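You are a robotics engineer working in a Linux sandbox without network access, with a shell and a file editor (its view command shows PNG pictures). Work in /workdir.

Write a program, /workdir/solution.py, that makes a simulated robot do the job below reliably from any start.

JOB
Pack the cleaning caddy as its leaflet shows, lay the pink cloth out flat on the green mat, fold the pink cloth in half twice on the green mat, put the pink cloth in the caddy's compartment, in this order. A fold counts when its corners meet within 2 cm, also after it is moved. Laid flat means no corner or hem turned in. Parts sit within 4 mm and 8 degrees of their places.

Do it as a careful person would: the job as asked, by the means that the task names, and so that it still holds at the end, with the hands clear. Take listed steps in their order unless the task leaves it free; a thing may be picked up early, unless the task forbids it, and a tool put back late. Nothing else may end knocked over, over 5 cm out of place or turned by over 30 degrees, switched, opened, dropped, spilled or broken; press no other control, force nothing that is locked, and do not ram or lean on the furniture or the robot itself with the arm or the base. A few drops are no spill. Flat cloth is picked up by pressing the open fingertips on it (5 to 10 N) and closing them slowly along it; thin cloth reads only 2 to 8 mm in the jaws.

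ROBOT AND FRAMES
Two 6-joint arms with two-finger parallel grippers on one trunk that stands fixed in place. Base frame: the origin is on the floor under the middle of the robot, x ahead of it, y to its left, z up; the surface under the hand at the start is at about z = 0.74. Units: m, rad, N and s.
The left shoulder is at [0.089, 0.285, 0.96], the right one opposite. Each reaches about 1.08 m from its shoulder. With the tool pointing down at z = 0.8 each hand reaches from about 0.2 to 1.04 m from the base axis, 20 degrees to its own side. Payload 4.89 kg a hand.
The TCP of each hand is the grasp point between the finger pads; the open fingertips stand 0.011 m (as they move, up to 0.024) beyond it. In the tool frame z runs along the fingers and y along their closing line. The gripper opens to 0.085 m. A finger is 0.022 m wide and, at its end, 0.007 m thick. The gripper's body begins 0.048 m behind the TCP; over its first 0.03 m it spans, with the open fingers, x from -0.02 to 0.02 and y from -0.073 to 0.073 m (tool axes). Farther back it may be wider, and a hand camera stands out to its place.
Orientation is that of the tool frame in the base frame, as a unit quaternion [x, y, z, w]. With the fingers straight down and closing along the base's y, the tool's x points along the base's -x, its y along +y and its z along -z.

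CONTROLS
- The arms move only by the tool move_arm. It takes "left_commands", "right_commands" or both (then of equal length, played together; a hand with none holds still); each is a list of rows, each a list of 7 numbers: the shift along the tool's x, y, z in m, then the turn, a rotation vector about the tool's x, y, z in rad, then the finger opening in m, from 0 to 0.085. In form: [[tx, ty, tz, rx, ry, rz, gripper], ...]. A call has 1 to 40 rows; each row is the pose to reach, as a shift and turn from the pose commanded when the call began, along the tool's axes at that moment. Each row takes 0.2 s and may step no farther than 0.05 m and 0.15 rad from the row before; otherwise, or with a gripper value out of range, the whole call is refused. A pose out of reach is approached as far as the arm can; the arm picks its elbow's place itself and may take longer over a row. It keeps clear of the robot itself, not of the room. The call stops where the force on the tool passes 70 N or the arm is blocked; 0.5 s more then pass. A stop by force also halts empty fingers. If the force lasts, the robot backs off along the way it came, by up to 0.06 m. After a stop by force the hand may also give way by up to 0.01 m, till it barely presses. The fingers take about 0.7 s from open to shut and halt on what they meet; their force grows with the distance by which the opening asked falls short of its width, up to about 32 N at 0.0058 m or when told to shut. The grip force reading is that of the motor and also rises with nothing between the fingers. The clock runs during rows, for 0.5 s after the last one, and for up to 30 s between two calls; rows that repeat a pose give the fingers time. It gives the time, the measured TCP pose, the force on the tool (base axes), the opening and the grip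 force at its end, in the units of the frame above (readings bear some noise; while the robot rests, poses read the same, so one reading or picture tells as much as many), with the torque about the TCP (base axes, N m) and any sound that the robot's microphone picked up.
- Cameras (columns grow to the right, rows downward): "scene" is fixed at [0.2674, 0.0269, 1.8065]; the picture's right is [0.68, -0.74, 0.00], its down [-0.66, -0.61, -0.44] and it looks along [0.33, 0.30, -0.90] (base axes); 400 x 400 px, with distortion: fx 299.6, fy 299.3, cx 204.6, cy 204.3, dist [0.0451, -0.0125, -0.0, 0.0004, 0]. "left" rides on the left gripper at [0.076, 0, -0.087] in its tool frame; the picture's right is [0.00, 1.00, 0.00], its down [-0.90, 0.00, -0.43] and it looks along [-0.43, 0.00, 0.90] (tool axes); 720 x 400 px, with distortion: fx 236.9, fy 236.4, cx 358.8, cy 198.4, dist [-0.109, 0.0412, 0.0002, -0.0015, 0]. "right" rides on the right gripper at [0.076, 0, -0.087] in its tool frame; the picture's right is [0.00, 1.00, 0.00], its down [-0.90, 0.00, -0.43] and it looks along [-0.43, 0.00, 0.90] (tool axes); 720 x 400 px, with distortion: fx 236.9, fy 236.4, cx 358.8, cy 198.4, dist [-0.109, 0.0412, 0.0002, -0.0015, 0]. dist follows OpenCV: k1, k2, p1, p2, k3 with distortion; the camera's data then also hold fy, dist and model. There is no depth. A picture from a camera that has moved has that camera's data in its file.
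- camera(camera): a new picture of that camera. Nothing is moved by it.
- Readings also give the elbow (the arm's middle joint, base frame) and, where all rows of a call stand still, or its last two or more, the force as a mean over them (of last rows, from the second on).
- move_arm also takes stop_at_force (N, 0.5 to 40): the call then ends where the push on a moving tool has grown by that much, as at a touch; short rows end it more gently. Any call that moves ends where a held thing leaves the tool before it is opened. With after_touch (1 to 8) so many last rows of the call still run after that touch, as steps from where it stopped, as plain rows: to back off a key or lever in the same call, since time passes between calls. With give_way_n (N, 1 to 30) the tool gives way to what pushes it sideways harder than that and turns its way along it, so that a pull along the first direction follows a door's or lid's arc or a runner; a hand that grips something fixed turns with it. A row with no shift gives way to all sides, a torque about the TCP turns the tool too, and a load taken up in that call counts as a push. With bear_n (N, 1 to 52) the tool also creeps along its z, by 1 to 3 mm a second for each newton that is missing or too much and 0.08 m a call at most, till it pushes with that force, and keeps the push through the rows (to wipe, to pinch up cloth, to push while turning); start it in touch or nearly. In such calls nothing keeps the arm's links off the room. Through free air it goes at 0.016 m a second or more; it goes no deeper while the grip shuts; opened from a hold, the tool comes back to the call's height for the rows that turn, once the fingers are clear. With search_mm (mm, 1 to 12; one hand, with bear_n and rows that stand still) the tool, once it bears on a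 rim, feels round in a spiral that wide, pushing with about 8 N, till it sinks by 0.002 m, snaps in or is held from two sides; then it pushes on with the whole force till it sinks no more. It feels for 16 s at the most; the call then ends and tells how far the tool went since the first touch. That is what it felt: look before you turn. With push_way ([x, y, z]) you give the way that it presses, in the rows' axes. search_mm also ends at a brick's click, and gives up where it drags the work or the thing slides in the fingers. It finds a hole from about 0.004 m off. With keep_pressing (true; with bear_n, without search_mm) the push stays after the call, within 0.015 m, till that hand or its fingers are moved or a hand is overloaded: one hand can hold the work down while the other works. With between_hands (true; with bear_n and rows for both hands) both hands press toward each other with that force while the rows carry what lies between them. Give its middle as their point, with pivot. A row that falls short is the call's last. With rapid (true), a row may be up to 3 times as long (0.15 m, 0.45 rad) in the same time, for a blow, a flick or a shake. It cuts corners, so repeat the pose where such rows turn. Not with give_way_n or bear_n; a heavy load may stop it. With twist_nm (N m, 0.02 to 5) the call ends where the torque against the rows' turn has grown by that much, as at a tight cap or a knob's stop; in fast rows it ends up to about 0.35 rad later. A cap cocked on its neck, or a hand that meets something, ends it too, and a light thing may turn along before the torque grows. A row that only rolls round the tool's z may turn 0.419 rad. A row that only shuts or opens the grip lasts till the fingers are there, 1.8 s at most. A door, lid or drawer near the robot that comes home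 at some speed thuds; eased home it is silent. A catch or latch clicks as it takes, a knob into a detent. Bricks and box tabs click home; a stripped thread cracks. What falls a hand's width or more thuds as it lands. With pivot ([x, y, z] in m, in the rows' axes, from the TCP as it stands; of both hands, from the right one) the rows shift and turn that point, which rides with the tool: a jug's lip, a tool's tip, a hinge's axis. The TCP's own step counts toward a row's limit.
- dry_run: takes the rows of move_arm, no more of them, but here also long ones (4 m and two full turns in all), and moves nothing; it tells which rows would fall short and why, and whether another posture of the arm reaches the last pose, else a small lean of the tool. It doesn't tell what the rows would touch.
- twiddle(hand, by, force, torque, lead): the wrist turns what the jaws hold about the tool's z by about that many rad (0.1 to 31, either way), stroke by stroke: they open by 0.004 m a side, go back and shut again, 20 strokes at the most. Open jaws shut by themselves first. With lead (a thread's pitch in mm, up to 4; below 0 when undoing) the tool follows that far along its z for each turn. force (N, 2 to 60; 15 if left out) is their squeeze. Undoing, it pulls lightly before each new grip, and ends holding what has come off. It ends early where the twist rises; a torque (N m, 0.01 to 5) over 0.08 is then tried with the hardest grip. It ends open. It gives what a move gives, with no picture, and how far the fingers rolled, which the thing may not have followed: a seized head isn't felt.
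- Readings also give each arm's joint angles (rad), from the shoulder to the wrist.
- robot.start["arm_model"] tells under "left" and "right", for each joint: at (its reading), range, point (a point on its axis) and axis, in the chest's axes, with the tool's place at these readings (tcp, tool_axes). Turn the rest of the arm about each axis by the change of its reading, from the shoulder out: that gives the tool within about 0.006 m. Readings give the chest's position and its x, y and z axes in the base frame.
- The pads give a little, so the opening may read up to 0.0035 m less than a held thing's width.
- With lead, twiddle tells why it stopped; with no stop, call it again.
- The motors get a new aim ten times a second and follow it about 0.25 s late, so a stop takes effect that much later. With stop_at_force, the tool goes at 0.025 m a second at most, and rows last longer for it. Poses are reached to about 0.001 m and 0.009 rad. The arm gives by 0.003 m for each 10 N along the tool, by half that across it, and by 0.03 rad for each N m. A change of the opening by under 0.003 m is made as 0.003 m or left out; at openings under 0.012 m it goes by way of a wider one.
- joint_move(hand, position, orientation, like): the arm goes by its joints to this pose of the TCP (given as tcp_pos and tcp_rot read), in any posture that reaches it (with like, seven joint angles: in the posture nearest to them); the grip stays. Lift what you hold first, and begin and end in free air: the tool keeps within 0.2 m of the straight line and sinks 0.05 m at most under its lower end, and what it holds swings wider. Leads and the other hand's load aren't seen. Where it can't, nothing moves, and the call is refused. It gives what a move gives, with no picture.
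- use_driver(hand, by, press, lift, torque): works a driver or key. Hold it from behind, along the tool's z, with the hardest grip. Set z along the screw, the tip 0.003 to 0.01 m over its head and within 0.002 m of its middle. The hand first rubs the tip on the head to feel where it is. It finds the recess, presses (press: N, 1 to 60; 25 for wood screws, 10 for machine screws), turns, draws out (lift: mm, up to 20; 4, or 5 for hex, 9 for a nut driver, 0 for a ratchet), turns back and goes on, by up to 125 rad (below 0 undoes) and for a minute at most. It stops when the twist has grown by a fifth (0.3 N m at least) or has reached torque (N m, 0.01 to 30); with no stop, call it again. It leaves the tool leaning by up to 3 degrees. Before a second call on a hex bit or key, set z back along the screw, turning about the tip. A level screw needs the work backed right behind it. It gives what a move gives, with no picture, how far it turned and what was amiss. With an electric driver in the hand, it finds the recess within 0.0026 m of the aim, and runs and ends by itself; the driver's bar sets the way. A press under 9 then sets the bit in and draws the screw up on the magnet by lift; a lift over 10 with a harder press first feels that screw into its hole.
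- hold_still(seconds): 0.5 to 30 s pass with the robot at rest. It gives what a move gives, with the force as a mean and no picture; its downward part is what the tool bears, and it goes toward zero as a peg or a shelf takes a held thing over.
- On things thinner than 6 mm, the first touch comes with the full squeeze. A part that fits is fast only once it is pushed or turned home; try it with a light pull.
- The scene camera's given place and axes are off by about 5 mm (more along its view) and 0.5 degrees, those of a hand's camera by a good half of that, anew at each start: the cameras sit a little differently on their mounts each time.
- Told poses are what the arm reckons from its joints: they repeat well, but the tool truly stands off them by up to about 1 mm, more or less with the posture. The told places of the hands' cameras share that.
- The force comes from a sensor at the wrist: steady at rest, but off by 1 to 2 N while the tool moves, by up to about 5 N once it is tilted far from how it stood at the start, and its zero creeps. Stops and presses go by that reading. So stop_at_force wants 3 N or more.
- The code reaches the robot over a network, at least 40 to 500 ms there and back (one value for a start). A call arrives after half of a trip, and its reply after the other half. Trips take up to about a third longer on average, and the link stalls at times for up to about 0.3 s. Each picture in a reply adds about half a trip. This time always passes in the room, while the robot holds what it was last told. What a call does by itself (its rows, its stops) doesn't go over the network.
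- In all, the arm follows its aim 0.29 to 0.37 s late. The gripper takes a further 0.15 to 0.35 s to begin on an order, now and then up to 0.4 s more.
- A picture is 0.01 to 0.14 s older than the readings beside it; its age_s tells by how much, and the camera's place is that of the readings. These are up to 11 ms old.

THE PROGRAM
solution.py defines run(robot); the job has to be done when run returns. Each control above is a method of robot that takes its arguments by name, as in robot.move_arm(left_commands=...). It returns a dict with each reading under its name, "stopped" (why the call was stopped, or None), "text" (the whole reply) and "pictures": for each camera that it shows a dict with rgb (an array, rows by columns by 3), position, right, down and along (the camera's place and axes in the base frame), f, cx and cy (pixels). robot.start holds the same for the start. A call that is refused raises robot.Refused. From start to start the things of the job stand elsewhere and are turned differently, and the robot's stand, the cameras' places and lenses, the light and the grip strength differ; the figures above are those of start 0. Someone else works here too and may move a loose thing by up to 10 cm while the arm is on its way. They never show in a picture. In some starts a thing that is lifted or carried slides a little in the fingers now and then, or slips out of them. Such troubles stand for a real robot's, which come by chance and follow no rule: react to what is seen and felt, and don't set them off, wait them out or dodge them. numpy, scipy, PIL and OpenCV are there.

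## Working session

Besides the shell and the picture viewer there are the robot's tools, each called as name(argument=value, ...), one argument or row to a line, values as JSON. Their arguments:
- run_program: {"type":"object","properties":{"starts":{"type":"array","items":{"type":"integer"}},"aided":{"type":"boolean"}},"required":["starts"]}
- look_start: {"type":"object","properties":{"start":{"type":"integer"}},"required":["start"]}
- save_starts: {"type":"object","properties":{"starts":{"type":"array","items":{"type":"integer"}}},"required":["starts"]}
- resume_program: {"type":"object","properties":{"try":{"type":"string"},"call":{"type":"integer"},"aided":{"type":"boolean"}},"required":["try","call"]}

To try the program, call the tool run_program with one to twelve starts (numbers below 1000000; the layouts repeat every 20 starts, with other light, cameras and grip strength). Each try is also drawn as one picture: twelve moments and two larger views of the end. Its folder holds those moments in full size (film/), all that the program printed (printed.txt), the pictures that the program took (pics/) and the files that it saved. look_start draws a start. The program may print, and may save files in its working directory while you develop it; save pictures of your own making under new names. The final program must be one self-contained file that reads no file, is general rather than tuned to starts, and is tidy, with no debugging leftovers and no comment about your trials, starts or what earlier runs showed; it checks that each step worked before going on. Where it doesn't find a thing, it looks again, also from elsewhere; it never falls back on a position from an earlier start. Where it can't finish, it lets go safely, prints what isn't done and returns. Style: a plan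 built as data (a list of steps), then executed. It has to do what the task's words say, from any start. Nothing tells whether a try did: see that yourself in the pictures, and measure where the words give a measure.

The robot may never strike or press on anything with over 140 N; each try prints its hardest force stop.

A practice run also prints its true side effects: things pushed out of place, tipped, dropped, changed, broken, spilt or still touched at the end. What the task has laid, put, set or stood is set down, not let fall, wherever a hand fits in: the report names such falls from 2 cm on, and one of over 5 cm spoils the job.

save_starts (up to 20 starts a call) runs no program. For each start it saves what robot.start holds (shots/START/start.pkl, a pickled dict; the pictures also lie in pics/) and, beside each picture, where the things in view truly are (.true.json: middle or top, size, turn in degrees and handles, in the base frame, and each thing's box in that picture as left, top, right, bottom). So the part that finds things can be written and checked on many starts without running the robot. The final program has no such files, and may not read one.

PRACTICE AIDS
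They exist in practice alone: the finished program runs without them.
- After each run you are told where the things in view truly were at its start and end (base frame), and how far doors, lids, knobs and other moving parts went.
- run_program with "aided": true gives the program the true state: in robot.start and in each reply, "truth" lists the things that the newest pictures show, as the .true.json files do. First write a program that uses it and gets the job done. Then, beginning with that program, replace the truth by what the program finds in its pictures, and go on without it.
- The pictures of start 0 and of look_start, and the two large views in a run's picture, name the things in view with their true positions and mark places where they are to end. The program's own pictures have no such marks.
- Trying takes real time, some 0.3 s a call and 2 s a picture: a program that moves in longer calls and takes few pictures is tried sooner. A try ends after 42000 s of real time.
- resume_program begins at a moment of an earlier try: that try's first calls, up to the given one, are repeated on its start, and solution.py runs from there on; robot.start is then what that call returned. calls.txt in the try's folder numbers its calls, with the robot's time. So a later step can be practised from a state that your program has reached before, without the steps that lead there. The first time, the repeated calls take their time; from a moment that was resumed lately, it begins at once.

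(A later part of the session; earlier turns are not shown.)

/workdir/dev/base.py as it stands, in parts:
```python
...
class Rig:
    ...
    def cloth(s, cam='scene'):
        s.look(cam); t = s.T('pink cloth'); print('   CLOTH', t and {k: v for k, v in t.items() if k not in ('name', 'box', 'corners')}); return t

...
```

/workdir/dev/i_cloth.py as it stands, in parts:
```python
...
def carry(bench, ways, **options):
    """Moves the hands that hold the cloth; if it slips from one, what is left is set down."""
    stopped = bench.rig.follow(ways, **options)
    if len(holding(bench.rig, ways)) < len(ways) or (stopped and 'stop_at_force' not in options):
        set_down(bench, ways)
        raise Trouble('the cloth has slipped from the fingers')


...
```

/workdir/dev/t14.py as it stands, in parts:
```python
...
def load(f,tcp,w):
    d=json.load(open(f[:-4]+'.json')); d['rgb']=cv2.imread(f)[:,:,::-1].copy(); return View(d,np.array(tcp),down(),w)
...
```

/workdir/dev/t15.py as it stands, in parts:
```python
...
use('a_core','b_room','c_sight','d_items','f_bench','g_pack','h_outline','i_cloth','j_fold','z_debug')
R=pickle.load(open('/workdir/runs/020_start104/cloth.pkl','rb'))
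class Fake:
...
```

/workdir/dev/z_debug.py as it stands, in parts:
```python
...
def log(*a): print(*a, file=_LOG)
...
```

View /workdir/my/b.png

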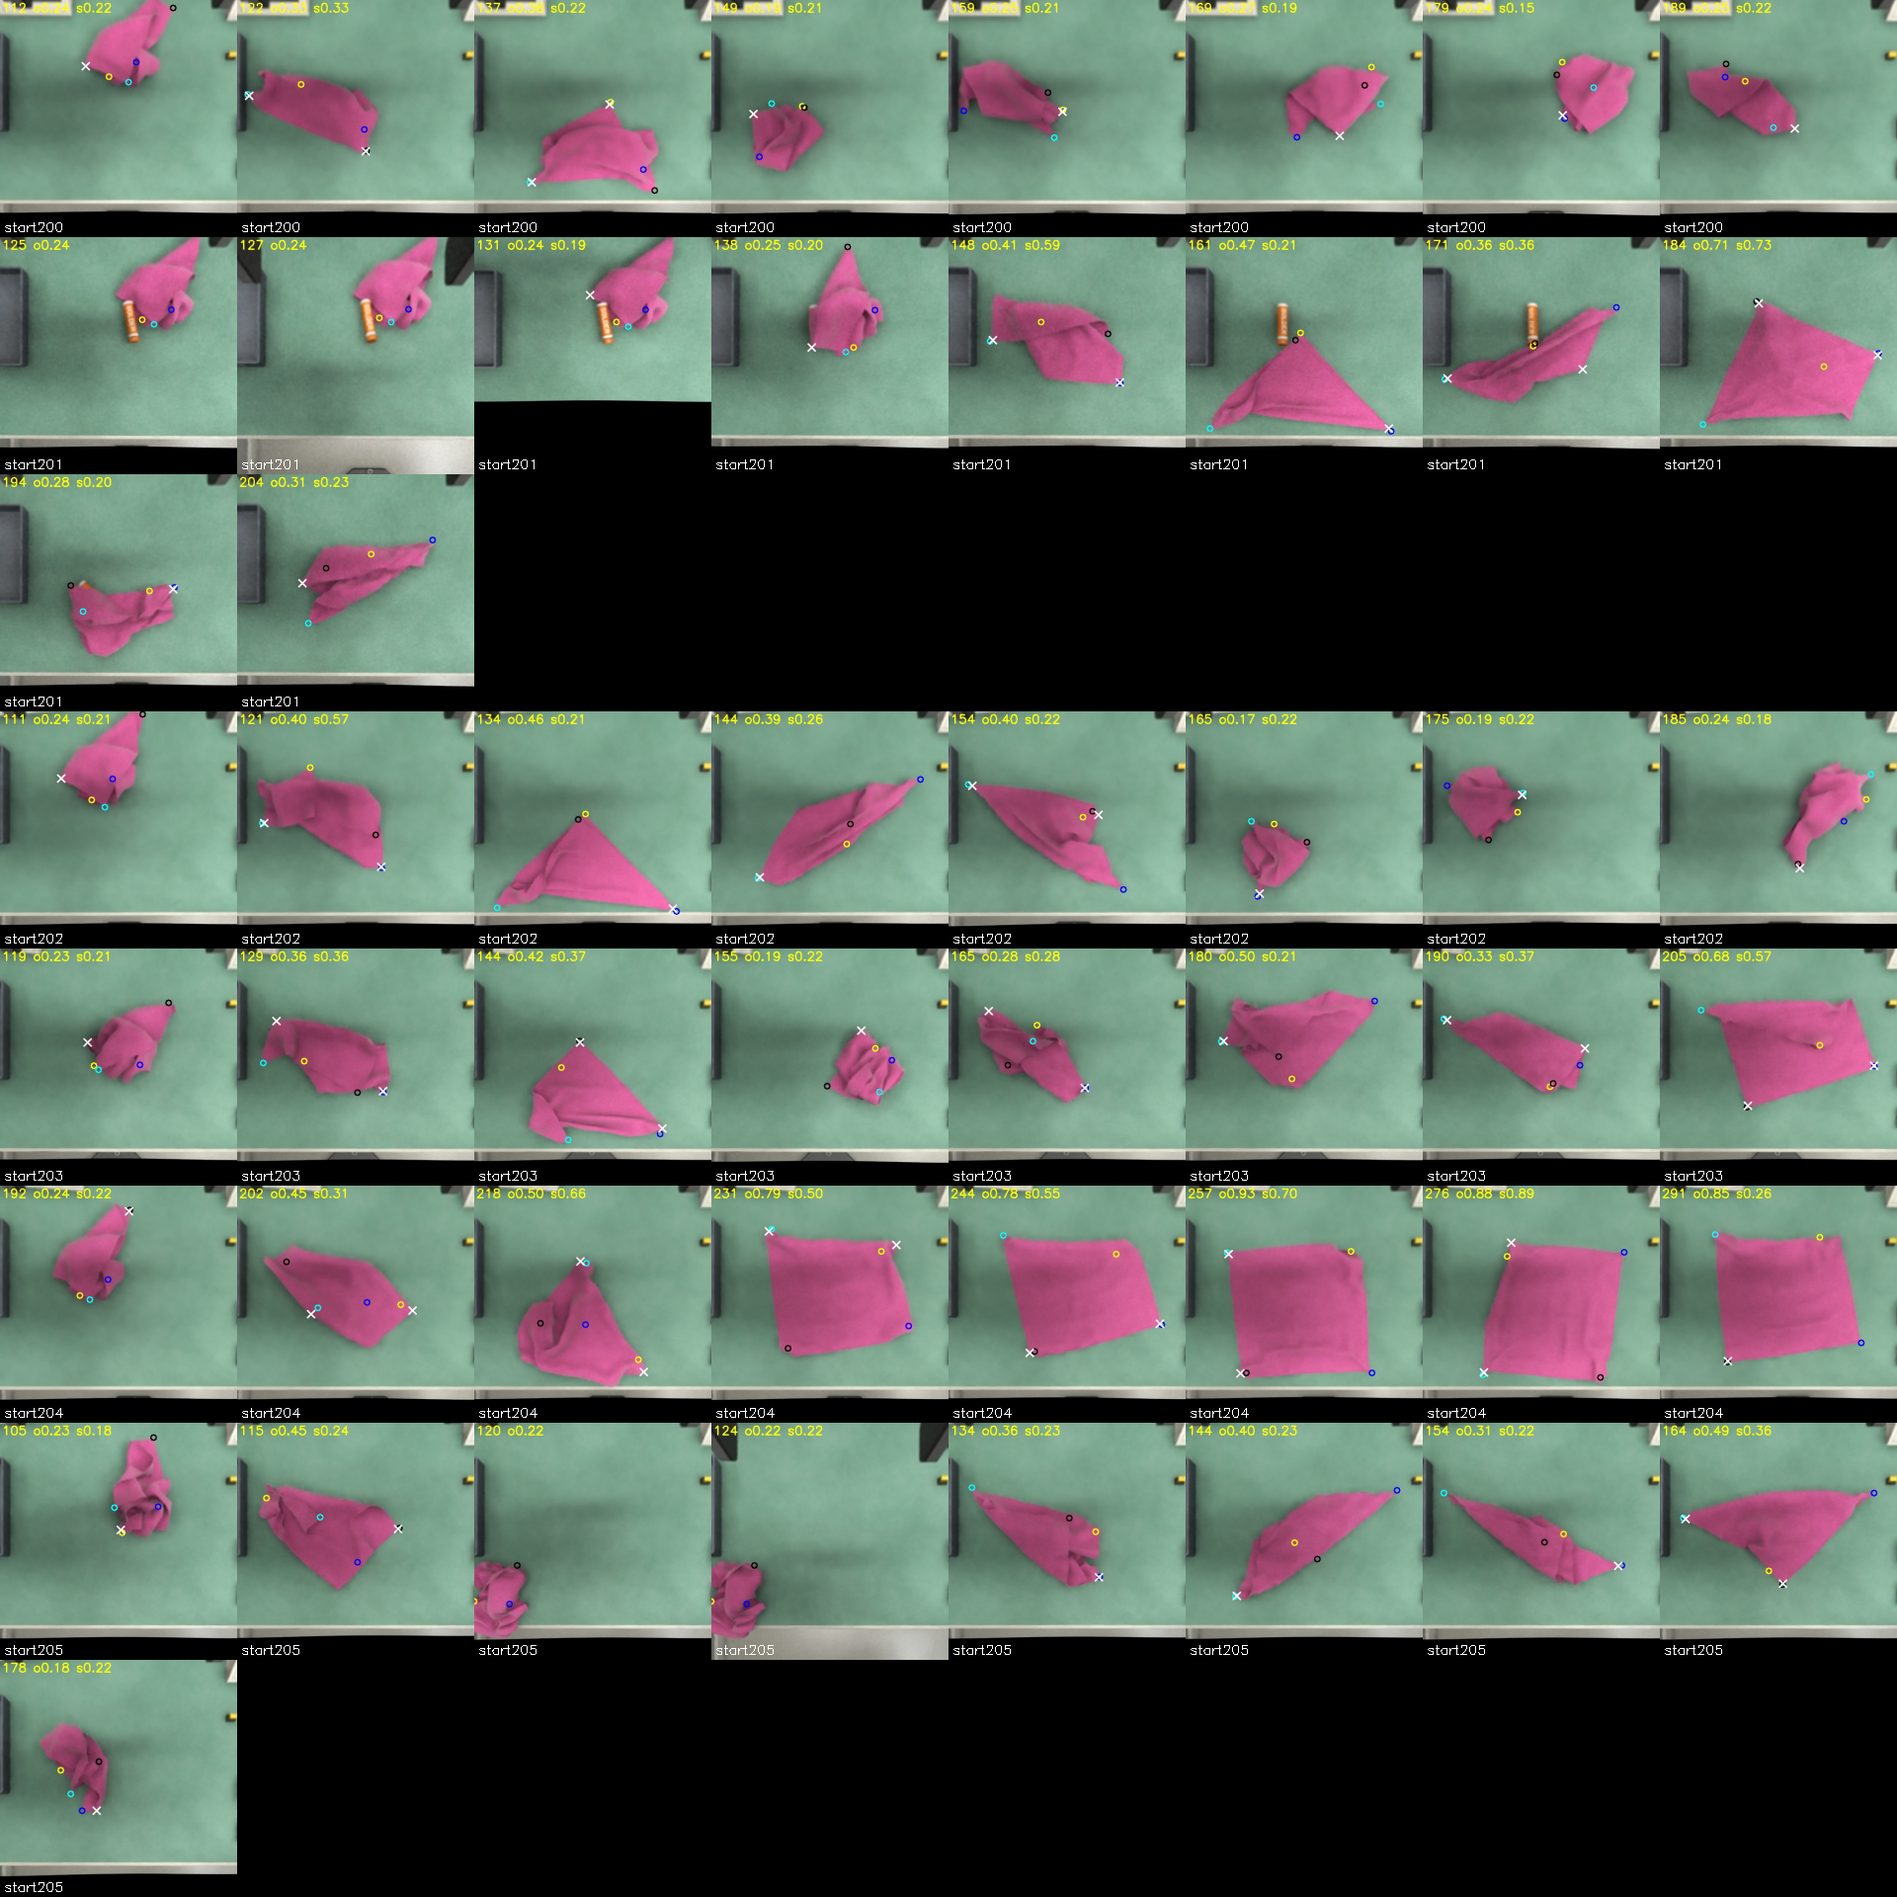

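View /workdir/my/a.png

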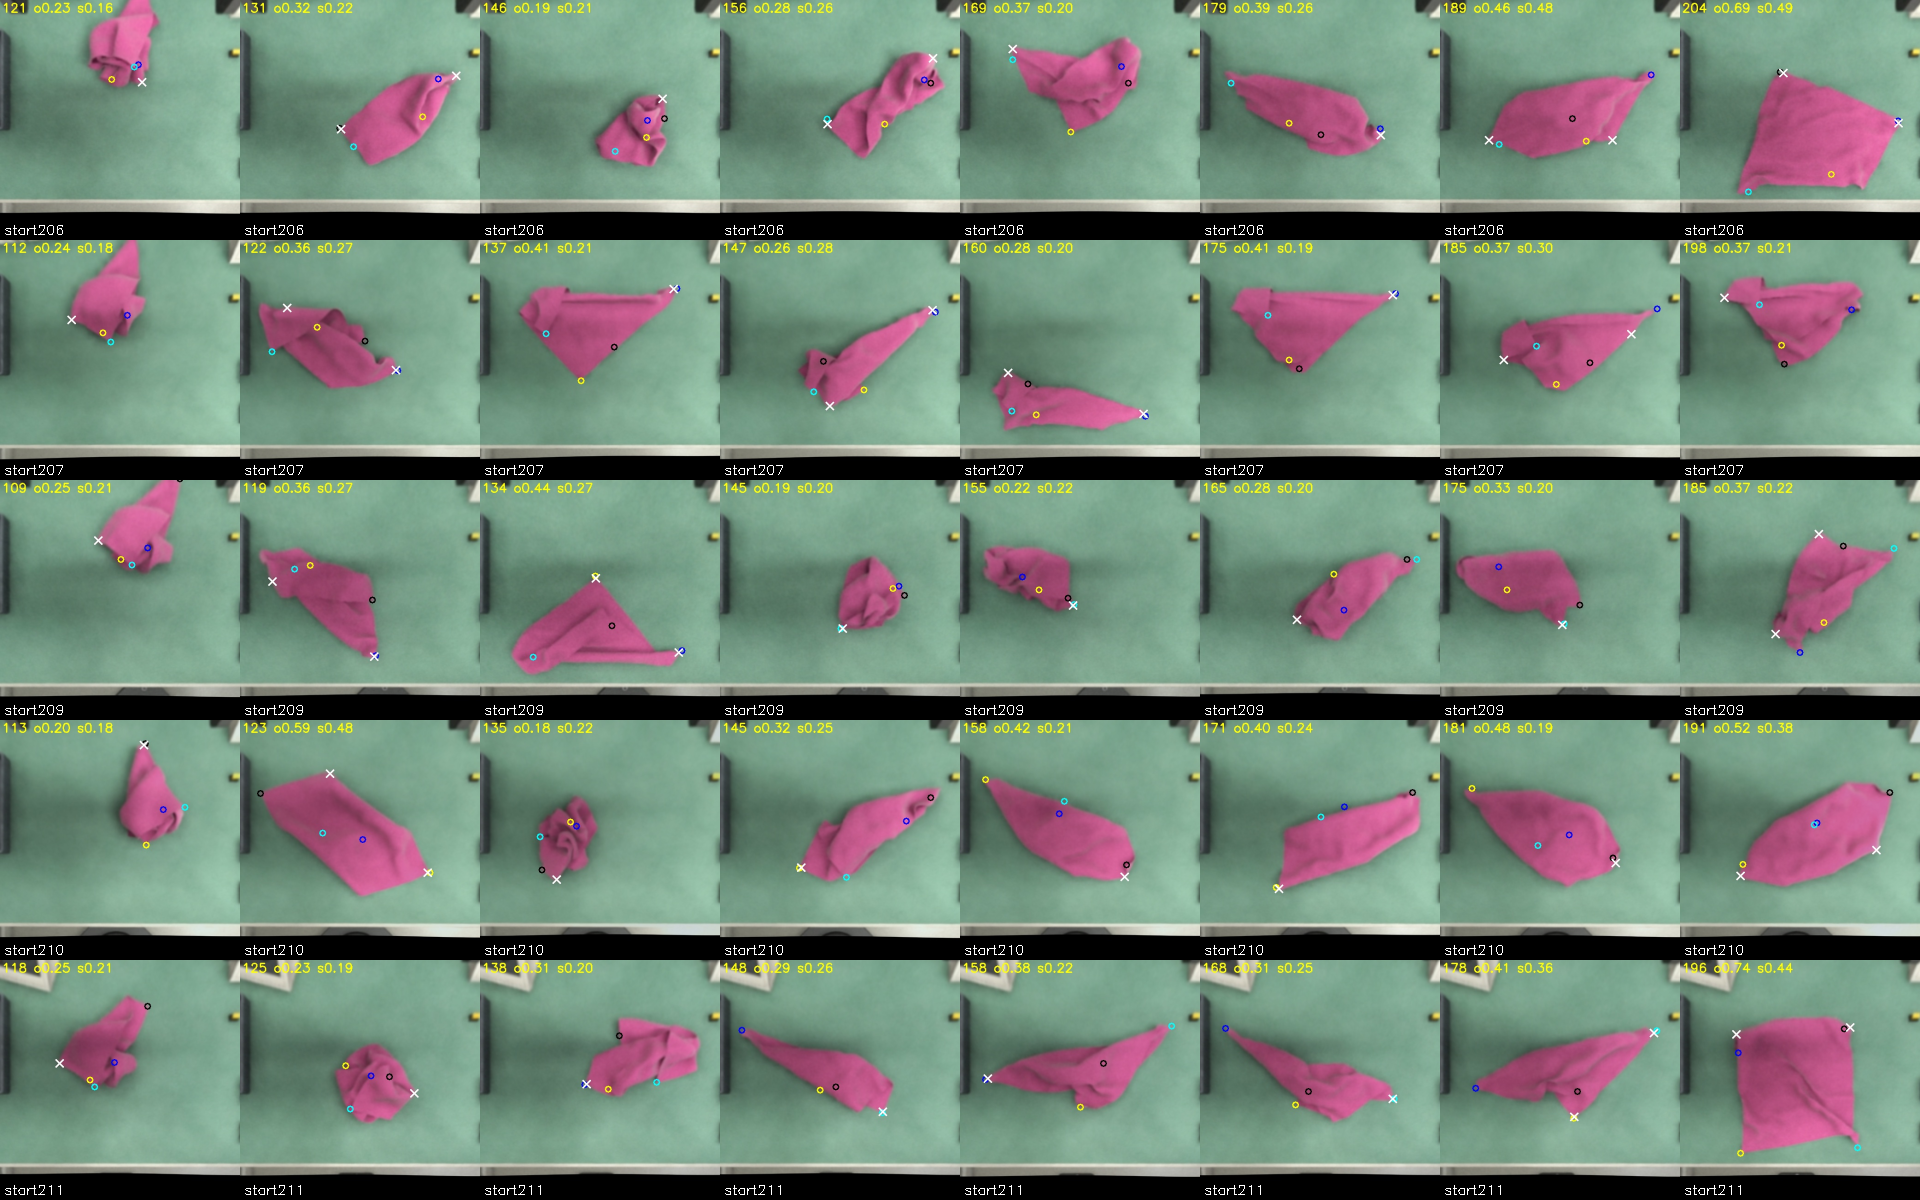

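```bash
cd /workdir; for s in 200 201 202 203 205 206; do echo "=== $s"; sed -n '/== lay_flat/,$p' runs/021_start$s/log.txt | grep -E 'TRIAL|PINCH|HANG|span|TROUBLE|left the tool' | sed -E 's/#[0-9]+ t=[0-9.]+ //; s/[lr]\[[^]]*\] F\[[^]]*\] //g; s/; the commanded.*//; s/ +TRIAL .*press.: (.).*/\n p\1/; s/ +PINCH (.)[a-z]* try (.) open 0.0(..) depth 0.0(..) w 0.00(..) corner (.) ([0-9]+)mm/ \1\2:o\3d\4w\5c\6@\7/; s/ +HANG/ H/; s/the cloth has slipped from the fingers/SLIP/; s/, /,/g; s/the held thing left the tool/LEFT/' | tr '\n' '~' | sed 's/~~/\n/g; s/~/ /g' | cut -c1-330; echo; done
```

```text
=== 200
  p1  l0:o40d22w88c1@40  H l [314,163,60,265] drop [313,153,53,257]
 p1  l0:o40d28w27c2@31  r0:o40d28w61c0@20    span 0.230 way -1  H l [207,204,31,255] r [46,168,251,33] drop [37,140,-18,14]  H l [198,213,32,247] r [58,166,242,33] drop [50,148,-19,14]
 p0  l0:o34d28w27c2@33  r0:o34d28w17c1@32 w0.0027 w0.0004 stop_at_force=4 STOP stopped in row 17 (right hand): LEFT TROUBLE SLIP
 p1  l0:o34d28w71c2@53  H l [112,229,295,185] drop [97,226,290,180]
 p1  r0:o28d22w27c1@21  H r [239,26,191,44] drop [239,21,178,38]
 p0  r0:o40d22w80c2@84  H r [203,156,106,147] drop [200,146,105,132]
 p1  l0:o40d28w63c0@16  H l [139,117,266,71] drop [130,107,266,62]
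 p1  r0:o34d22w36c2@21  H r [323,190,55,209] drop [317,188,40,204] TROUBLE the cloth does not come to lie flat 

=== 201
  p1  l0:o34d28w39c1@65 w0.0000 STOP stopped in row 9 (left hand): LEFT TROUBLE SLIP
 p0  l0:o28d28w36c2@64  H l [315,140,68,246] drop [315,132,61,241]
 p0  l0:o40d28w27c2@32  r0:o40d28w27c0@32    span 0.383 way -1  H l [403,261,32,227] r [32,258,411,243] drop [-13,175,-6,116]  H l [395,266,32,226] r [32,261,403,249] drop [-14,183,-6,128]
 p0  r0:o28d28w45c0@25  H r [27,234,362,212] drop [-16,226,343,199]
 p0  l0:o34d22w33c2@23  r0:o34d22w81c1@96    span 0.304 way -1  H l [374,272,23,251] r [146,126,320,304] drop [141,113,-9,226]  H l [368,273,23,254] r [147,125,313,311] drop [143,117,-9,234]
 p1 M[0.07,0.01,0.02] w0.0216 M[-0.06,-0.07,0.01] w0.0033 bear_n=7 STOP stopped in row 7 (left hand): LEFT    PINCH left try 0 open 0.040 depth 0.022 w 0.0216 corner 3 26mm  r0:o40d22w33c0@21 w0.0219 w0.0033 STOP stopped in row 12 (left hand): LEFT TROUBLE SLIP
 p0  r0:o40d22w60c0@31  H r [32,104,289,225] drop [-9,104,286,219]
 p1  l0:o28d28w93c3@32  H l [236,288,168,53] drop [225,279,167,52] TROUBLE the cloth does not come to lie flat 

=== 202
  p1  l0:o34d28w61c1@61  H l [297,161,73,236] drop [292,135,64,227]
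 p0  l0:o28d28w27c2@34  r0:o28d28w24c0@31    span 0.390 way -1  H l [413,251,34,250] r [31,256,409,153] drop [-9,162,-4,50]  H l [404,253,35,222] r [32,259,402,231] drop [-11,169,-4,87]
 p0  r0:o34d22w41c0@29  H r [30,236,366,220] drop [-13,231,353,215]
 p1  l0:o40d28w27c2@32  H l [367,252,33,254] drop [359,235,-10,236]
 p0  l0:o34d22w44c2@23  r0:o34d22w27c3@11 TROUBLE SLIP
 p1  l0:o34d28w41c0@26  H l [27,132,129,126] drop [-10,115,97,115]
 p0  r0:o40d22w44c1@11  H r [154,13,25,191] drop [146,11,0,186]
 p1  r0:o40d22w27c3@17  H r [211,328,220,18] drop [200,321,218,3] TROUBLE the cloth does not come to lie flat 

=== 203
  p0  l0:o34d28w80c2@38  H l [316,179,50,244] drop [314,173,10,237]
 p1  l0:o40d22w67c2@70  r0:o40d22w44c0@18    span 0.269 way -1  H l [280,174,67,202] r [18,243,219,242] drop [-8,153,27,170]  H l [272,175,67,201] r [17,248,213,241] drop [-8,159,30,173]
 p0  l0:o28d28w13c3@31  r0:o28d28w36c0@26 w0.0000 w0.0032 STOP stopped in row 12 (left hand): LEFT TROUBLE SLIP
 p1  l0:o28d22w36c1@34  H l [256,243,135,121] drop [248,234,133,115]
 p1  l0:o28d22w61c1@101  r0:o28d22w23c0@25    span 0.268 way 1  H l [294,219,90,110] r [28,250,289,214] drop [-12,190,87,75]  H l [285,225,92,129] r [28,254,294,201] drop [-11,199,89,80]
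 p0  l0:o34d28w23c2@32  H l [365,253,31,255] drop [359,253,-9,253]
 p1  l0:o28d28w32c2@26  r0:o28d28w36c0@18    span 0.278 way 1  H l [359,227,25,231] r [154,99,295,293] drop [137,75,-9,214]  H l [363,235,25,232] r [160,101,287,303] drop [143,88,-9,222]
 p0  l0:o40d28w17c3@31  r0:o40d28w23c0@31 TROUBLE SLIP TROUBLE the cloth does not come to lie flat 

=== 205
  p1  l0:o34d22w84c1@18  H l [254,20,121,309] drop [253,-3,63,306]
 p0  r0:o28d22w17c3@27 TROUBLE SLIP
 p1  l0:o40d28w87c2@33  H l [327,236,35,160] drop [322,235,-19,150]
 p0  r0:o28d28w48c0@27  H r [28,250,376,262] drop [-2,248,376,259]
 p0  l0:o34d22w31c2@28  H l [368,216,26,223] drop [363,209,-2,221]
 p1  r0:o40d28w53c0@30  H r [30,240,354,209] drop [2,224,346,194]
 p0  l0:o34d22w45c2@25  r0:o34d22w00c1@14  r1:o39d22w25c1@13 w0.0031 w0.0003 STOP stopped in row 11 (right hand): LEFT TROUBLE SLIP
 p0  r0:o40d22w53c0@31  H r [32,248,386,286] drop [0,243,382,286] TROUBLE the cloth does not come to lie flat 

=== 206
  p0  r0:o34d22w45c0@14  H r [13,94,263,211] drop [-8,92,259,195]
 p0  l0:o34d28w08c2@20  r0:o34d28w40c0@19  l1:o39d28w40c2@10 w0.0000 w0.0040 stop_at_force=4 STOP stopped in row 13 (left hand): LEFT TROUBLE SLIP
 p1  r0:o34d22w96c3@32  H r [34,164,263,64] drop [-18,163,260,37]
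 p0  l0:o34d28w45c2@19  r0:o34d28w29c3@41    span 0.256 way 1  H l [233,223,17,252] r [42,179,268,76] drop [-12,149,1,75]  H l [226,222,17,247] r [41,178,260,70] drop [-15,153,1,69]
 p0  l0:o40d22w40c2@4  H l [334,203,4,250] drop [323,200,1,247]
 p0  r0:o34d22w40c0@23  H r [20,221,354,237] drop [4,213,342,236]
 p1  l0:o40d28w40c2@12  r0:o40d28w24c1@32    span 0.236 way -1  H l [298,220,11,234] r [155,97,244,272] drop [148,88,0,217]  H l [297,220,12,236] r [151,101,236,272] drop [144,97,2,222]
 p0  l0:o34d28w03c3@32  r0:o34d28w29c0@29  l1:o39d28w19c3@40 w0.0000 w0.0029 STOP stopped in row 10 (left hand): LEFT TROUBLE SLIP TROUBLE the cloth does not come to lie flat 
```

```bash
cd /workdir; cat > dev/t16.py <<'E'
import re,glob,sys
rows=[]
for f in sorted(glob.glob(sys.argv[1]+'/log.txt')):
    txt=open(f).read()
    if '== lay_flat' not in txt: continue
    for blk in txt.split('== lay_flat')[1].split('TRIAL')[1:]:
        P={}
        for m in re.finditer(r'PINCH (\w+) try (\d) open ([\d.]+) depth ([\d.]+) w ([\d.]+) corner (\d) (\d+)mm',blk): P[m[1]]=(float(m[5]),int(m[2]),float(m[3]),float(m[4]),int(m[7]))
        slip='slipped' in blk
        lost=set()
        if slip:
            for l in blk.split('\n'):
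                if l.startswith('#'):
                    for m in re.finditer(r' ([lr])\[[^]]*\] F\[[^]]*\] w([\d.]+)',l):
                        if float(m[2])<0.0012 : lost.add({'l':'left','r':'right'}[m[1]])
        for h,p in P.items(): rows.append((p,len(P),h in lost,f[-16:-8]))
rows.sort()
print(' '.join('%.1f%s%s'%(r[0][0]*1000,'ab'[r[1]-1],'X' if r[2] else '') for r in rows))
for r in rows:
    if r[2]: print(r)
E
python3 dev/t16.py 'runs/021_start*'; sed -n '/== lay_flat/,$p' runs/021_start202/log.txt | grep -v 'TRUE' | sed -n '/#15[4-9] /,/#165 /p' | cut -c1-260;  sed -n '/== lay_flat/,$p' runs/021_start203/log.txt | grep -v 'TRUE' | tail -12 | cut -c1-260
```

```text
1.3bX 1.5aX 1.6aX 1.7aX 1.7bX 1.7bX 1.9a 1.9bX 2.0b 2.1a 2.1bX 2.2a 2.3b 2.3a 2.3a 2.3b 2.3a 2.4b 2.4b 2.4b 2.4b 2.4a 2.4b 2.5bX 2.7a 2.7b 2.7b 2.7bX 2.7b 2.7b 2.7b 2.7a 2.7b 2.7a 2.7b 2.7b 2.7b 2.8a 2.8b 2.8b 2.8b 2.8a 2.9b 2.9a 2.9b 2.9b 2.9b 2.9b 3.0bX 3.1a 3.1a 3.2b 3.2a 3.3b 3.3b 3.3b 3.3b 3.3b 3.6a 3.6a 3.6b 3.6b 3.6b 3.6a 3.6b 3.6a 3.6b 3.6b 3.6b 3.7b 3.7a 3.7a 3.9aX 3.9a 3.9a 4.0a 4.0a 4.0b 4.0a 4.0b 4.0bX 4.1a 4.1a 4.4b 4.4b 4.4a 4.4b 4.4a 4.4b 4.5a 4.5a 4.5b 4.5b 4.8b 4.8a 4.8b 5.2b 5.2a 5.3a 5.3a 6.0a 6.0b 6.0a 6.1b 6.1a 6.1b 6.3a 6.7b 7.1a 7.2b 8.0a 8.0a 8.1b 8.4a 8.5b 8.5b 8.7a 8.8a 9.2a 9.3a 9.6a 21.6b
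((0.0013, 0, 0.028, 0.028, 31), 2, True, 'start203')
((0.0015, 0, 0.028, 0.028, 31), 1, True, 'start204')
((0.0016, 0, 0.034, 0.022, 68), 1, True, 'start211')
((0.0017, 0, 0.028, 0.022, 27), 1, True, 'start205')
((0.0017, 0, 0.034, 0.028, 32), 2, True, 'start200')
((0.0017, 0, 0.04, 0.028, 31), 2, True, 'start203')
((0.0019, 1, 0.039, 0.028, 40), 2, True, 'start206')
((0.0021, 0, 0.04, 0.028, 33), 2, True, 'start209')
((0.0025, 1, 0.039, 0.022, 13), 2, True, 'start205')
((0.0027, 0, 0.034, 0.022, 11), 2, True, 'start202')
((0.003, 0, 0.028, 0.022, 27), 2, True, 'start210')
((0.0039, 0, 0.034, 0.028, 65), 1, True, 'start201')
((0.004, 1, 0.039, 0.028, 10), 2, True, 'start206')
#154 pic left
   CHOICE (15, 4) 0.22 39/0.30/7mm 132/0.00/81mm *115/0.09/15mm 115/0.08/14mm *41/0.40/7mm
#155 t=367.1 l[0.7271, 0.2194, 0.769] F[0.8, -0.4, 0.4] w0.0337 r[0.6662, -0.0201, 0.7694] F[0.6, 0.2, 0.1] w0.0340  (9s)
#156 t=379.8 l[0.7279, 0.219, 0.7636] F[3.2, -1.3, 6.1] M[0.04, 0.05, 0.01] w0.0044 r[0.6669, -0.0197, 0.7658] F[0.1, 0.2, 8.2] M[-0.02, 0.05, 0.01] w0.0027 bear_n=7  (102s)
   PINCH left try 0 open 0.034 depth 0.022 w 0.0044 corner 2 23mm
   PINCH right try 0 open 0.034 depth 0.022 w 0.0027 corner 3 11mm
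#157 t=383.2 l[0.5869, 0.1364, 1.0912] F[0.5, 0.0, -0.2] w0.0044 r[0.5881, -0.0764, 1.0913] F[0.0, 0.9, -0.4] w0.0007  (28s)
#158 t=385.4 r[0.4372, -0.2798, 1.0598] F[0.6, 0.5, -0.5] w0.0853  (13s)
#159 t=388.1 l[0.6373, 0.1302, 0.7888] F[0.6, 0.1, 0.3] w0.0044  (18s)
#160 t=389.9 l[0.6374, 0.1304, 0.7889] F[0.8, 0.0, 0.5] w0.0405  (13s)
#161 t=391.3 l[0.6371, 0.1304, 0.8597] F[0.5, -0.2, 0.1] w0.0405  (7s)
TROUBLE the cloth has slipped from the fingers
   TRIAL {'depth': 0.028, 'opening': 0.034, 'press': 1}
#162 t=393.7 l[0.6445, 0.031, 1.1134] F[0.3, 0.2, 0.2] w0.0853 r[0.4377, -0.2802, 1.0604] F[0.3, 0.0, 0.0] w0.0853  (4s)
#163 pic left
   flat? sides [0.105 0.157 0.153 0.091] stray 0.020 area 0.167
#164 t=396.3 l[0.6445, 0.2009, 1.0533] F[0.9, 0.2, 0.1] w0.0853  (4s)
#165 pic left
   CHOICE (34, 10) 0.57 *91/0.54/0mm 96/0.38/121mm 52/0.04/8mm *97/0.75/1mm
#206 t=498.0 l[0.5251, 0.0342, 0.7681] F[-0.1, -0.4, 0.3] w0.0399 r[0.5995, -0.2034, 0.7701] F[1.8, 0.3, 0.1] w0.0403  (9s)
#207 t=506.1 l[0.5254, 0.0331, 0.7659] F[1.1, -2.3, 6.7] M[-0.06, -0.05, 0.0] w0.0017 r[0.5998, -0.2031, 0.7657] F[1.6, 1.2, 7.0] M[0.18, 0.17, 0.0] w0.0023 bear_n=7  (83s)
   PINCH left try 0 open 0.040 depth 0.028 w 0.0017 corner 3 31mm
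   PINCH right try 0 open 0.040 depth 0.028 w 0.0023 corner 0 31mm
#208 t=508.9 l[0.5373, 0.0895, 1.091] F[-0.2, -0.4, -0.5] w0.0008 r[0.5368, -0.1289, 1.0911] F[1.5, -0.4, -0.7] w0.0023  (30s)
#209 t=511.6 l[0.3857, 0.2897, 1.0607] F[0.0, -0.7, 0.4] w0.0848  (23s)
#210 t=514.3 r[0.5871, -0.1213, 0.7894] F[1.0, 0.0, 0.5] w0.0023  (25s)
#211 t=515.9 r[0.5872, -0.1214, 0.7896] F[1.1, 0.1, 0.3] w0.0403  (18s)
#212 t=517.2 r[0.587, -0.1213, 0.8599] F[0.9, 0.0, 0.1] w0.0403  (9s)
TROUBLE the cloth has slipped from the fingers
TROUBLE the cloth does not come to lie flat
```

```bash
cd /workdir; cat > dev/brief.sh <<'E'
#!/bin/bash
for d in "$@"; do echo "=== $d"; sed -n '/== lay_flat/,$p' $d/log.txt | grep -E 'TRIAL|PINCH|HANG|span|TROUBLE|left the tool' | sed -E 's/#[0-9]+ t=[0-9.]+ //; s/[lr]\[[^]]*\] F\[[^]]*\] //g; s/; the commanded.*//; s/ +TRIAL .*press.: (.).*/\n p\1/; s/ +PINCH (.)[a-z]* try (.) open 0.0(..) depth 0.0(..) w 0.00(..) corner (.) ([0-9]+)mm/ \1\2:o\3d\4w\5c\6@\7/; s/ +HANG/ H/; s/the cloth has slipped from the fingers/SLIP/; s/, /,/g; s/the held thing left the tool/LEFT/' | tr '\n' '~' | sed 's/~~/\n/g; s/~/ /g' | cut -c1-330; echo; done
E
chmod +x dev/brief.sh; dev/brief.sh runs/021_start204 runs/021_start211 runs/021_start210; sed -n '/^#231 /,/^#291/p' runs/021_start204/log.txt | grep -E 'TRUE (laid|seen)|flat' | cut -c1-200; python3 - <<'E'
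import pickle,numpy as np,cv2
R=pickle.load(open('runs/021_start204/cloth.pkl','rb'))
ims=[]
for k in (4,5,6,7,8):
    im=cv2.rotate(np.asarray(R[k]['pic']['rgb'])[:,:,::-1],cv2.ROTATE_180)[170:400,250:480]
    ims.append(cv2.resize(im,None,fx=2.6,fy=2.6,interpolation=cv2.INTER_CUBIC))
ims.append(ims[0]*0)
cv2.imwrite('my/a.png',np.vstack([np.hstack(ims[:3]),np.hstack(ims[3:])]))
E
```

```text
=== runs/021_start204
  p0  l0:o40d28w24c3@33  H l [257,339,202,41] drop [256,334,193,36]
 p0  l0:o28d28w36c2@6  r0:o28d28w00c1@5 w0.0000 STOP stopped in row 1 (right hand): LEFT  r1:o33d28w27c1@4    span 0.197 way -1  H l [125,194,221,143] r [176,29,246,242] drop [111,32,207,141]  H l [131,186,225,146] r [181,29,255,237] drop [119,28,211,143]
 p0  l0:o34d28w27c2@34  r0:o34d28w33c1@3    span 0.248 way 1  H l [331,235,33,225] r [193,41,258,307] drop [191,28,-7,222]  H l [323,232,33,232] r [196,42,250,313] drop [194,31,-7,230]
 p0  l0:o34d22w36c2@20  r0:o34d22w27c1@16    span 0.271 way 1  H l [368,242,20,219] r [188,51,285,299] drop [181,37,-2,211]  H l [354,242,21,228] r [186,50,277,308] drop [180,41,-3,222]
 p0  l0:o34d22w24c3@12  r0:o34d22w24c0@27    span 0.252 way -1  H l [269,330,251,19] r [27,225,370,267] drop [-12,223,250,8]  H l [261,335,252,21] r [26,226,366,261] drop [-11,225,251,6]
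 p0  l0:o28d28w27c2@31  r0:o28d28w12c3@23  r1:o33d28w09c3@27  r2:o38d28w24c3@35    span 0.215 way -1  H l [353,229,32,235] r [246,316,232,37] drop [242,228,-7,0]  H l [346,228,31,226] r [248,311,223,37] drop [243,227,-8,2]
 p1  l0:o40d22w33c2@20  r0:o40d22w33c1@18    span 0.256 way 1  H l [359,234,17,237] r [220,26,268,341] drop [218,0,2,237]  H l [349,226,17,238] r [220,26,261,337] drop [215,2,1,238]
 p1  l0:o28d28w15c3@31 TROUBLE SLIP TROUBLE the cloth does not come to lie flat 

=== runs/021_start211
  p0  l0:o34d22w16c2@68 w0.0000 STOP stopped in row 14 (left hand): LEFT TROUBLE SLIP
 p0  r0:o28d22w05c3@45 w0.0000 STOP stopped in row 1 (right hand): LEFT  r1:o33d22w23c3@41  H r [225,184,101,146] drop [211,164,82,135]
 p0  l0:o34d28w21c1@22  H l [31,249,357,249] drop [-6,246,354,246]
 p0  r0:o34d22w23c2@24  H r [378,231,24,255] drop [365,221,-8,232]
 p1  l0:o34d22w29c0@29  H l [29,229,354,219] drop [-20,224,350,218]
 p1  r0:o28d28w31c2@27  H r [354,203,28,232] drop [323,181,-10,218]
 p1  l0:o28d22w08c1@29  r0:o28d22w29c2@24  l1:o33d22w29c3@29    span 0.216 way -1  H l [238,31,232,316] r [335,229,23,244] drop [233,-16,-10,242]  H l [238,30,223,324] r [327,221,23,249] drop [232,-14,-11,247]
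 p0  l0:o40d22w36c0@16  r0:o40d22w29c3@27    span 0.207 way 1  H l [30,234,330,225] r [228,319,253,26] drop [21,224,252,11]  H l [31,234,326,215] r [219,318,254,26] drop [23,229,252,11] TROUBLE the cloth does not come to lie flat 

=== runs/021_start210
  p1  l0:o40d22w92c3@23  H l [278,369,219,32] drop [277,364,211,-7]
 p0  l0:o28d22w85c2@111  r0:o28d22w30c1@27 w0.0030 w0.0004 stop_at_force=4 STOP stopped in row 15 (right hand): LEFT TROUBLE SLIP
 p1  r0:o40d28w52c3@13  H r [164,322,220,12] drop [160,313,203,0]
 p0  l0:o28d28w07c1@31  l1:o33d28w22c1@36  H l [268,36,268,360] drop [261,-22,257,354]
 p1  r0:o34d28w00c3@2  r1:o39d28w37c3@9  H r [241,387,275,12] drop [237,384,269,-12]
 p1  l0:o40d28w44c1@21  H l [252,20,219,328] drop [251,11,213,315]
 p0  r0:o28d28w19c3@12  H r [263,392,284,13] drop [253,388,271,-12]
 p1  l0:o40d22w52c1@6  r0:o40d22w48c3@100    span 0.297 way -1  H l [260,21,224,336] r [119,310,290,91] drop [104,15,204,87]  H l [262,21,229,324] r [121,304,293,101] drop [109,13,210,94] TROUBLE the cloth does not come to lie flat 

   TRUE laid [[0.594, -0.127, 0.741], [0.744, -0.029, 0.741], [0.784, 0.227, 0.752], [0.534, 0.152, 0.741]] 01 179 23 261 03 285 12 259 02 402 13 277 open 0.74
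   TRUE seen 6 [[0.593, -0.126, 0.741], [0.748, -0.027, 0.741], [0.789, 0.221, 0.741], [0.534, 0.152, 0.741]] 01 184 23 264 03 284 12 251 02 399 13 279 open 0.78
   flat? sides [0.274 0.298 0.192 0.296] stray 0.016 area 0.779
   TRUE laid [[0.49, -0.056, 0.759], [0.745, -0.017, 0.759], [0.751, 0.251, 0.741], [0.499, 0.21, 0.741]] 01 258 23 255 03 267 12 269 02 403 13 335 open 0.88
   TRUE seen 7 [[0.489, -0.064, 0.751], [0.746, -0.017, 0.76], [0.751, 0.25, 0.741], [0.487, 0.208, 0.741]] 01 261 23 267 03 272 12 268 02 409 13 344 open 0.93
   flat? sides [0.278 0.283 0.284 0.293] stray 0.028 area 0.923
   TRUE laid [[0.745, -0.098, 0.746], [0.735, 0.153, 0.759], [0.482, 0.199, 0.754], [0.479, -0.042, 0.745]] 01 252 23 241 03 272 12 257 02 397 13 322 open 0.82
   TRUE seen 8 [[0.749, -0.098, 0.747], [0.736, 0.153, 0.759], [0.483, 0.209, 0.741], [0.477, -0.049, 0.741]] 01 252 23 258 03 276 12 260 02 406 13 329 open 0.88
   flat? sides [0.288 0.287 0.247 0.29 ] stray 0.017 area 0.877
   TRUE laid [[0.556, -0.099, 0.746], [0.774, -0.017, 0.746], [0.781, 0.216, 0.746], [0.51, 0.193, 0.741]] 01 233 23 272 03 296 12 233 02 387 13 337 open 0.8
   TRUE seen 9 [[0.553, -0.098, 0.747], [0.783, -0.009, 0.744], [0.791, 0.22, 0.741], [0.511, 0.193, 0.741]] 01 247 23 281 03 294 12 229 02 397 13 339 open 0.85
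   flat? sides [0.276 0.302 0.231 0.279] stray 0.014 area 0.845
```

View /workdir/my/a.png

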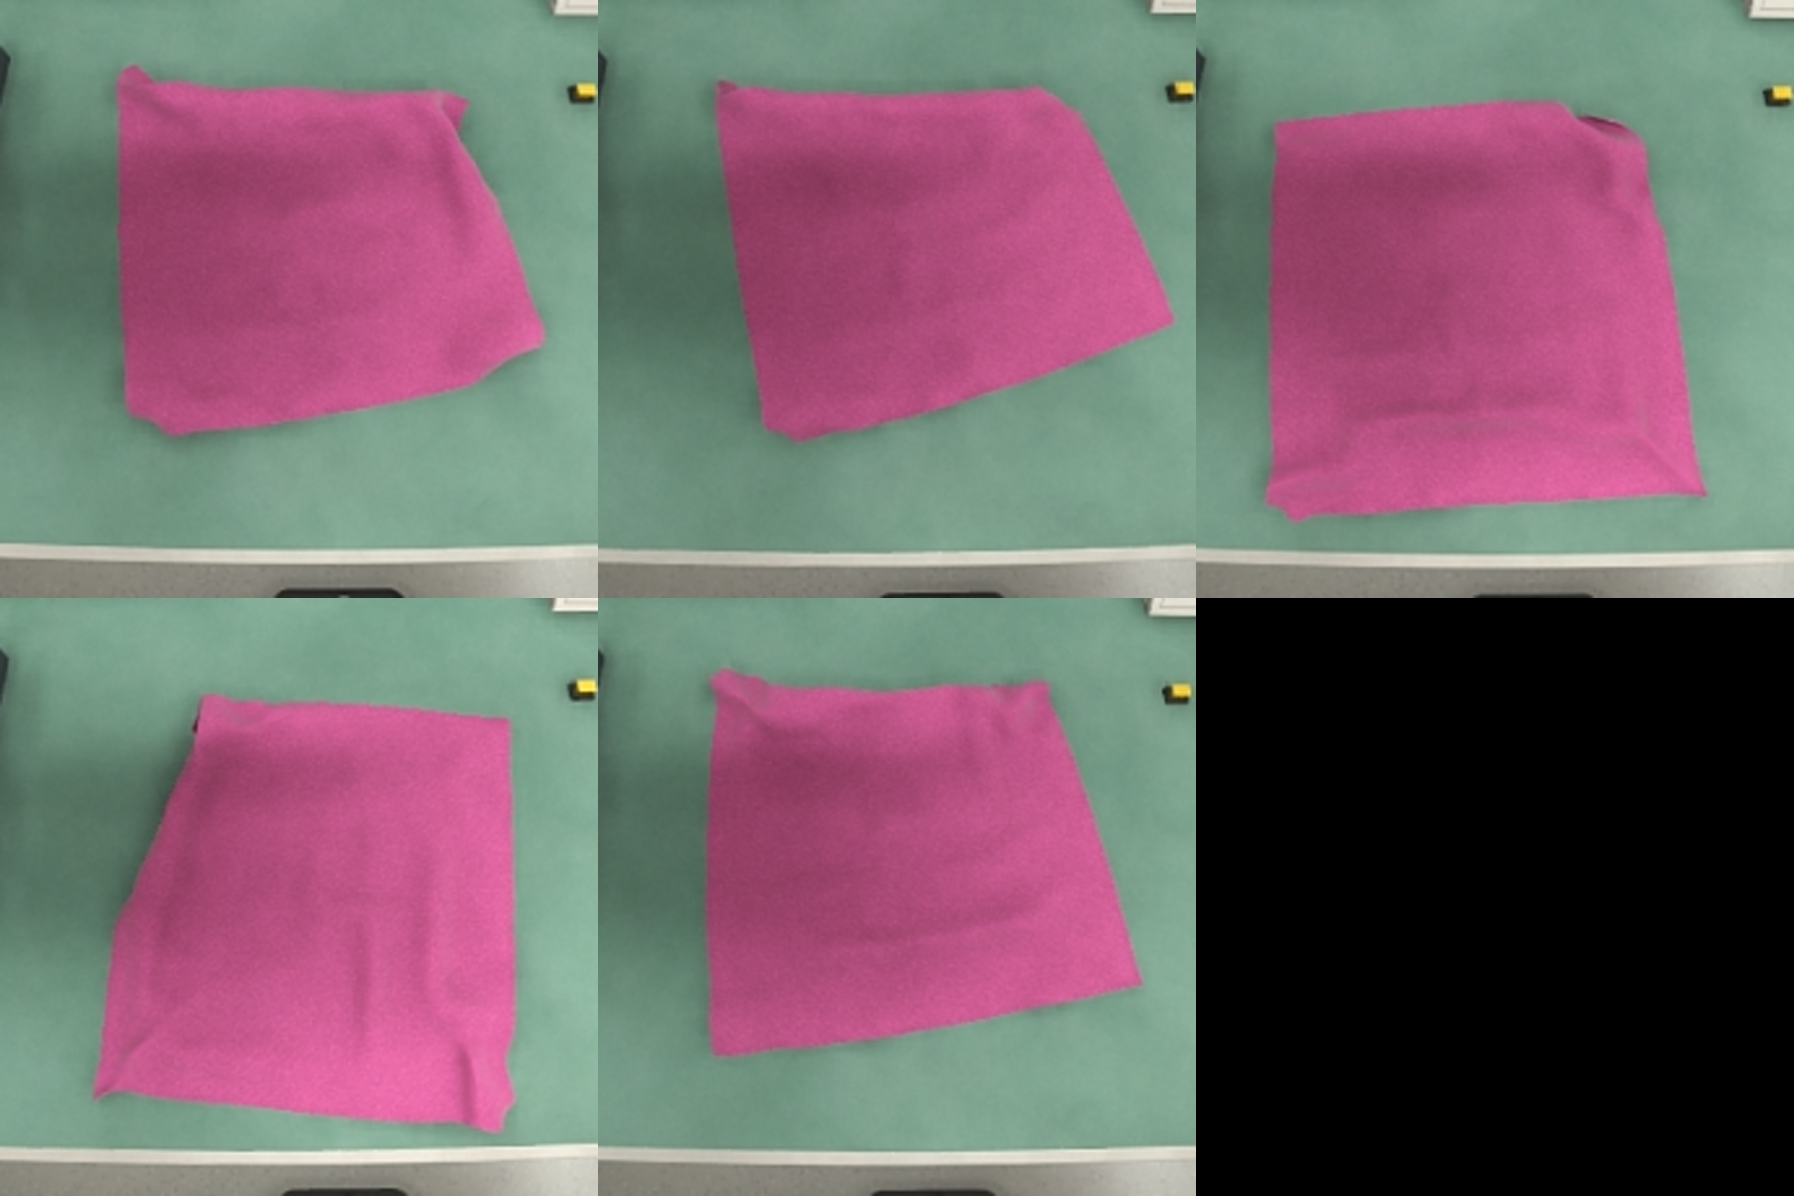

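```bash
cd /workdir; dev/brief.sh runs/021_start207 runs/021_start209; cat > dev/zoom.py <<'E'
import pickle,numpy as np,cv2,sys
# usage: zoom.py cols run:k ...
cols=int(sys.argv[1]); ims=[]
for a in sys.argv[2:]:
    d,ks=a.split(':'); R=pickle.load(open('/workdir/runs/'+d+'/cloth.pkl','rb'))
    for k in ks.split(','):
        r=R[int(k)]; im=cv2.rotate(np.asarray(r['pic']['rgb'])[:,:,::-1],cv2.ROTATE_180)[170:400,245:475]
        im=cv2.resize(im,None,fx=2.1,fy=2.1,interpolation=cv2.INTER_CUBIC); cv2.putText(im,'%s #%d'%(d[-3:],r['n']),(5,20),0,0.6,(0,255,255),2); ims.append(im)
while len(ims)%cols: ims.append(ims[0]*0)
cv2.imwrite('/workdir/my/a.png',np.vstack([np.hstack(ims[i:i+cols]) for i in range(0,len(ims),cols)]))
E
python3 dev/zoom.py 4 021_start207:1,2,3,4,5,6,7,8
```

```text
=== runs/021_start207
  p0  l0:o40d28w60c1@54  H l [308,153,68,232] drop [305,138,54,228]
 p1  l0:o34d28w85c1@64  r0:o34d28w36c0@22    span 0.284 way 1  H l [293,198,74,218] r [20,237,287,195] drop [-15,162,-8,146]  H l [286,200,72,216] r [21,238,284,212] drop [-19,167,-4,160]
 p0  r0:o34d28w32c0@29  H r [29,240,252,217] drop [-11,239,235,217]
 p0  l0:o40d28w60c2@38  r0:o40d28w36c0@19    span 0.272 way -1  H l [284,89,29,89] r [17,255,281,256] drop [-2,79,-23,82]  H l [277,90,30,90] r [18,260,269,258] drop [-1,84,-25,87]
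 p1  l0:o28d22w48c3@32  r0:o28d22w44c0@24    span 0.314 way 1  H l [329,169,59,215] r [24,240,280,247] drop [-14,129,0,169]  H l [321,176,55,223] r [24,245,276,251] drop [-16,141,9,180]
 p0  r0:o28d22w36c0@31  H r [32,219,217,225] drop [-11,203,211,203]
 p0  l0:o28d22w72c2@53  r0:o28d22w20c0@64    span 0.305 way 1  H l [299,184,56,245] r [68,195,276,233] drop [65,112,-12,183]  H l [298,185,56,247] r [66,197,271,234] drop [63,119,-13,187]
 p0  l0:o34d22w40c2@49  H l [310,166,52,231] drop [298,165,38,229] TROUBLE the cloth does not come to lie flat 

=== runs/021_start209
  p0  l0:o40d28w37c1@53  H l [317,184,62,242] drop [314,178,55,237]
 p1  l0:o34d28w37c2@39  r0:o34d28w28c0@32    span 0.328 way -1  H l [345,234,48,203] r [32,249,310,143] drop [-24,177,42,43]  H l [337,242,48,202] r [32,251,310,148] drop [-23,188,46,55]
 p0  l0:o40d28w21c1@33  r0:o40d28w44c0@32 TROUBLE SLIP
 p1  l0:o40d28w39c2@33  H l [81,122,218,168] drop [9,106,215,157]
 p0  r0:o40d22w28c3@11  H r [255,260,20,13] drop [254,252,-7,-12]
 p0  l0:o34d28w39c0@74  H l [114,107,228,219] drop [111,106,227,212]
 p0  r0:o28d28w28c2@29  H r [235,176,27,21] drop [232,168,-5,-4]
 p1  l0:o34d22w28c0@35  r0:o34d22w28c3@28    span 0.225 way 1  H l [39,210,332,232] r [244,324,218,33] drop [34,208,218,30]  H l [39,213,329,225] r [237,324,222,32] drop [33,210,220,28] TROUBLE the cloth does not come to lie flat 
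```

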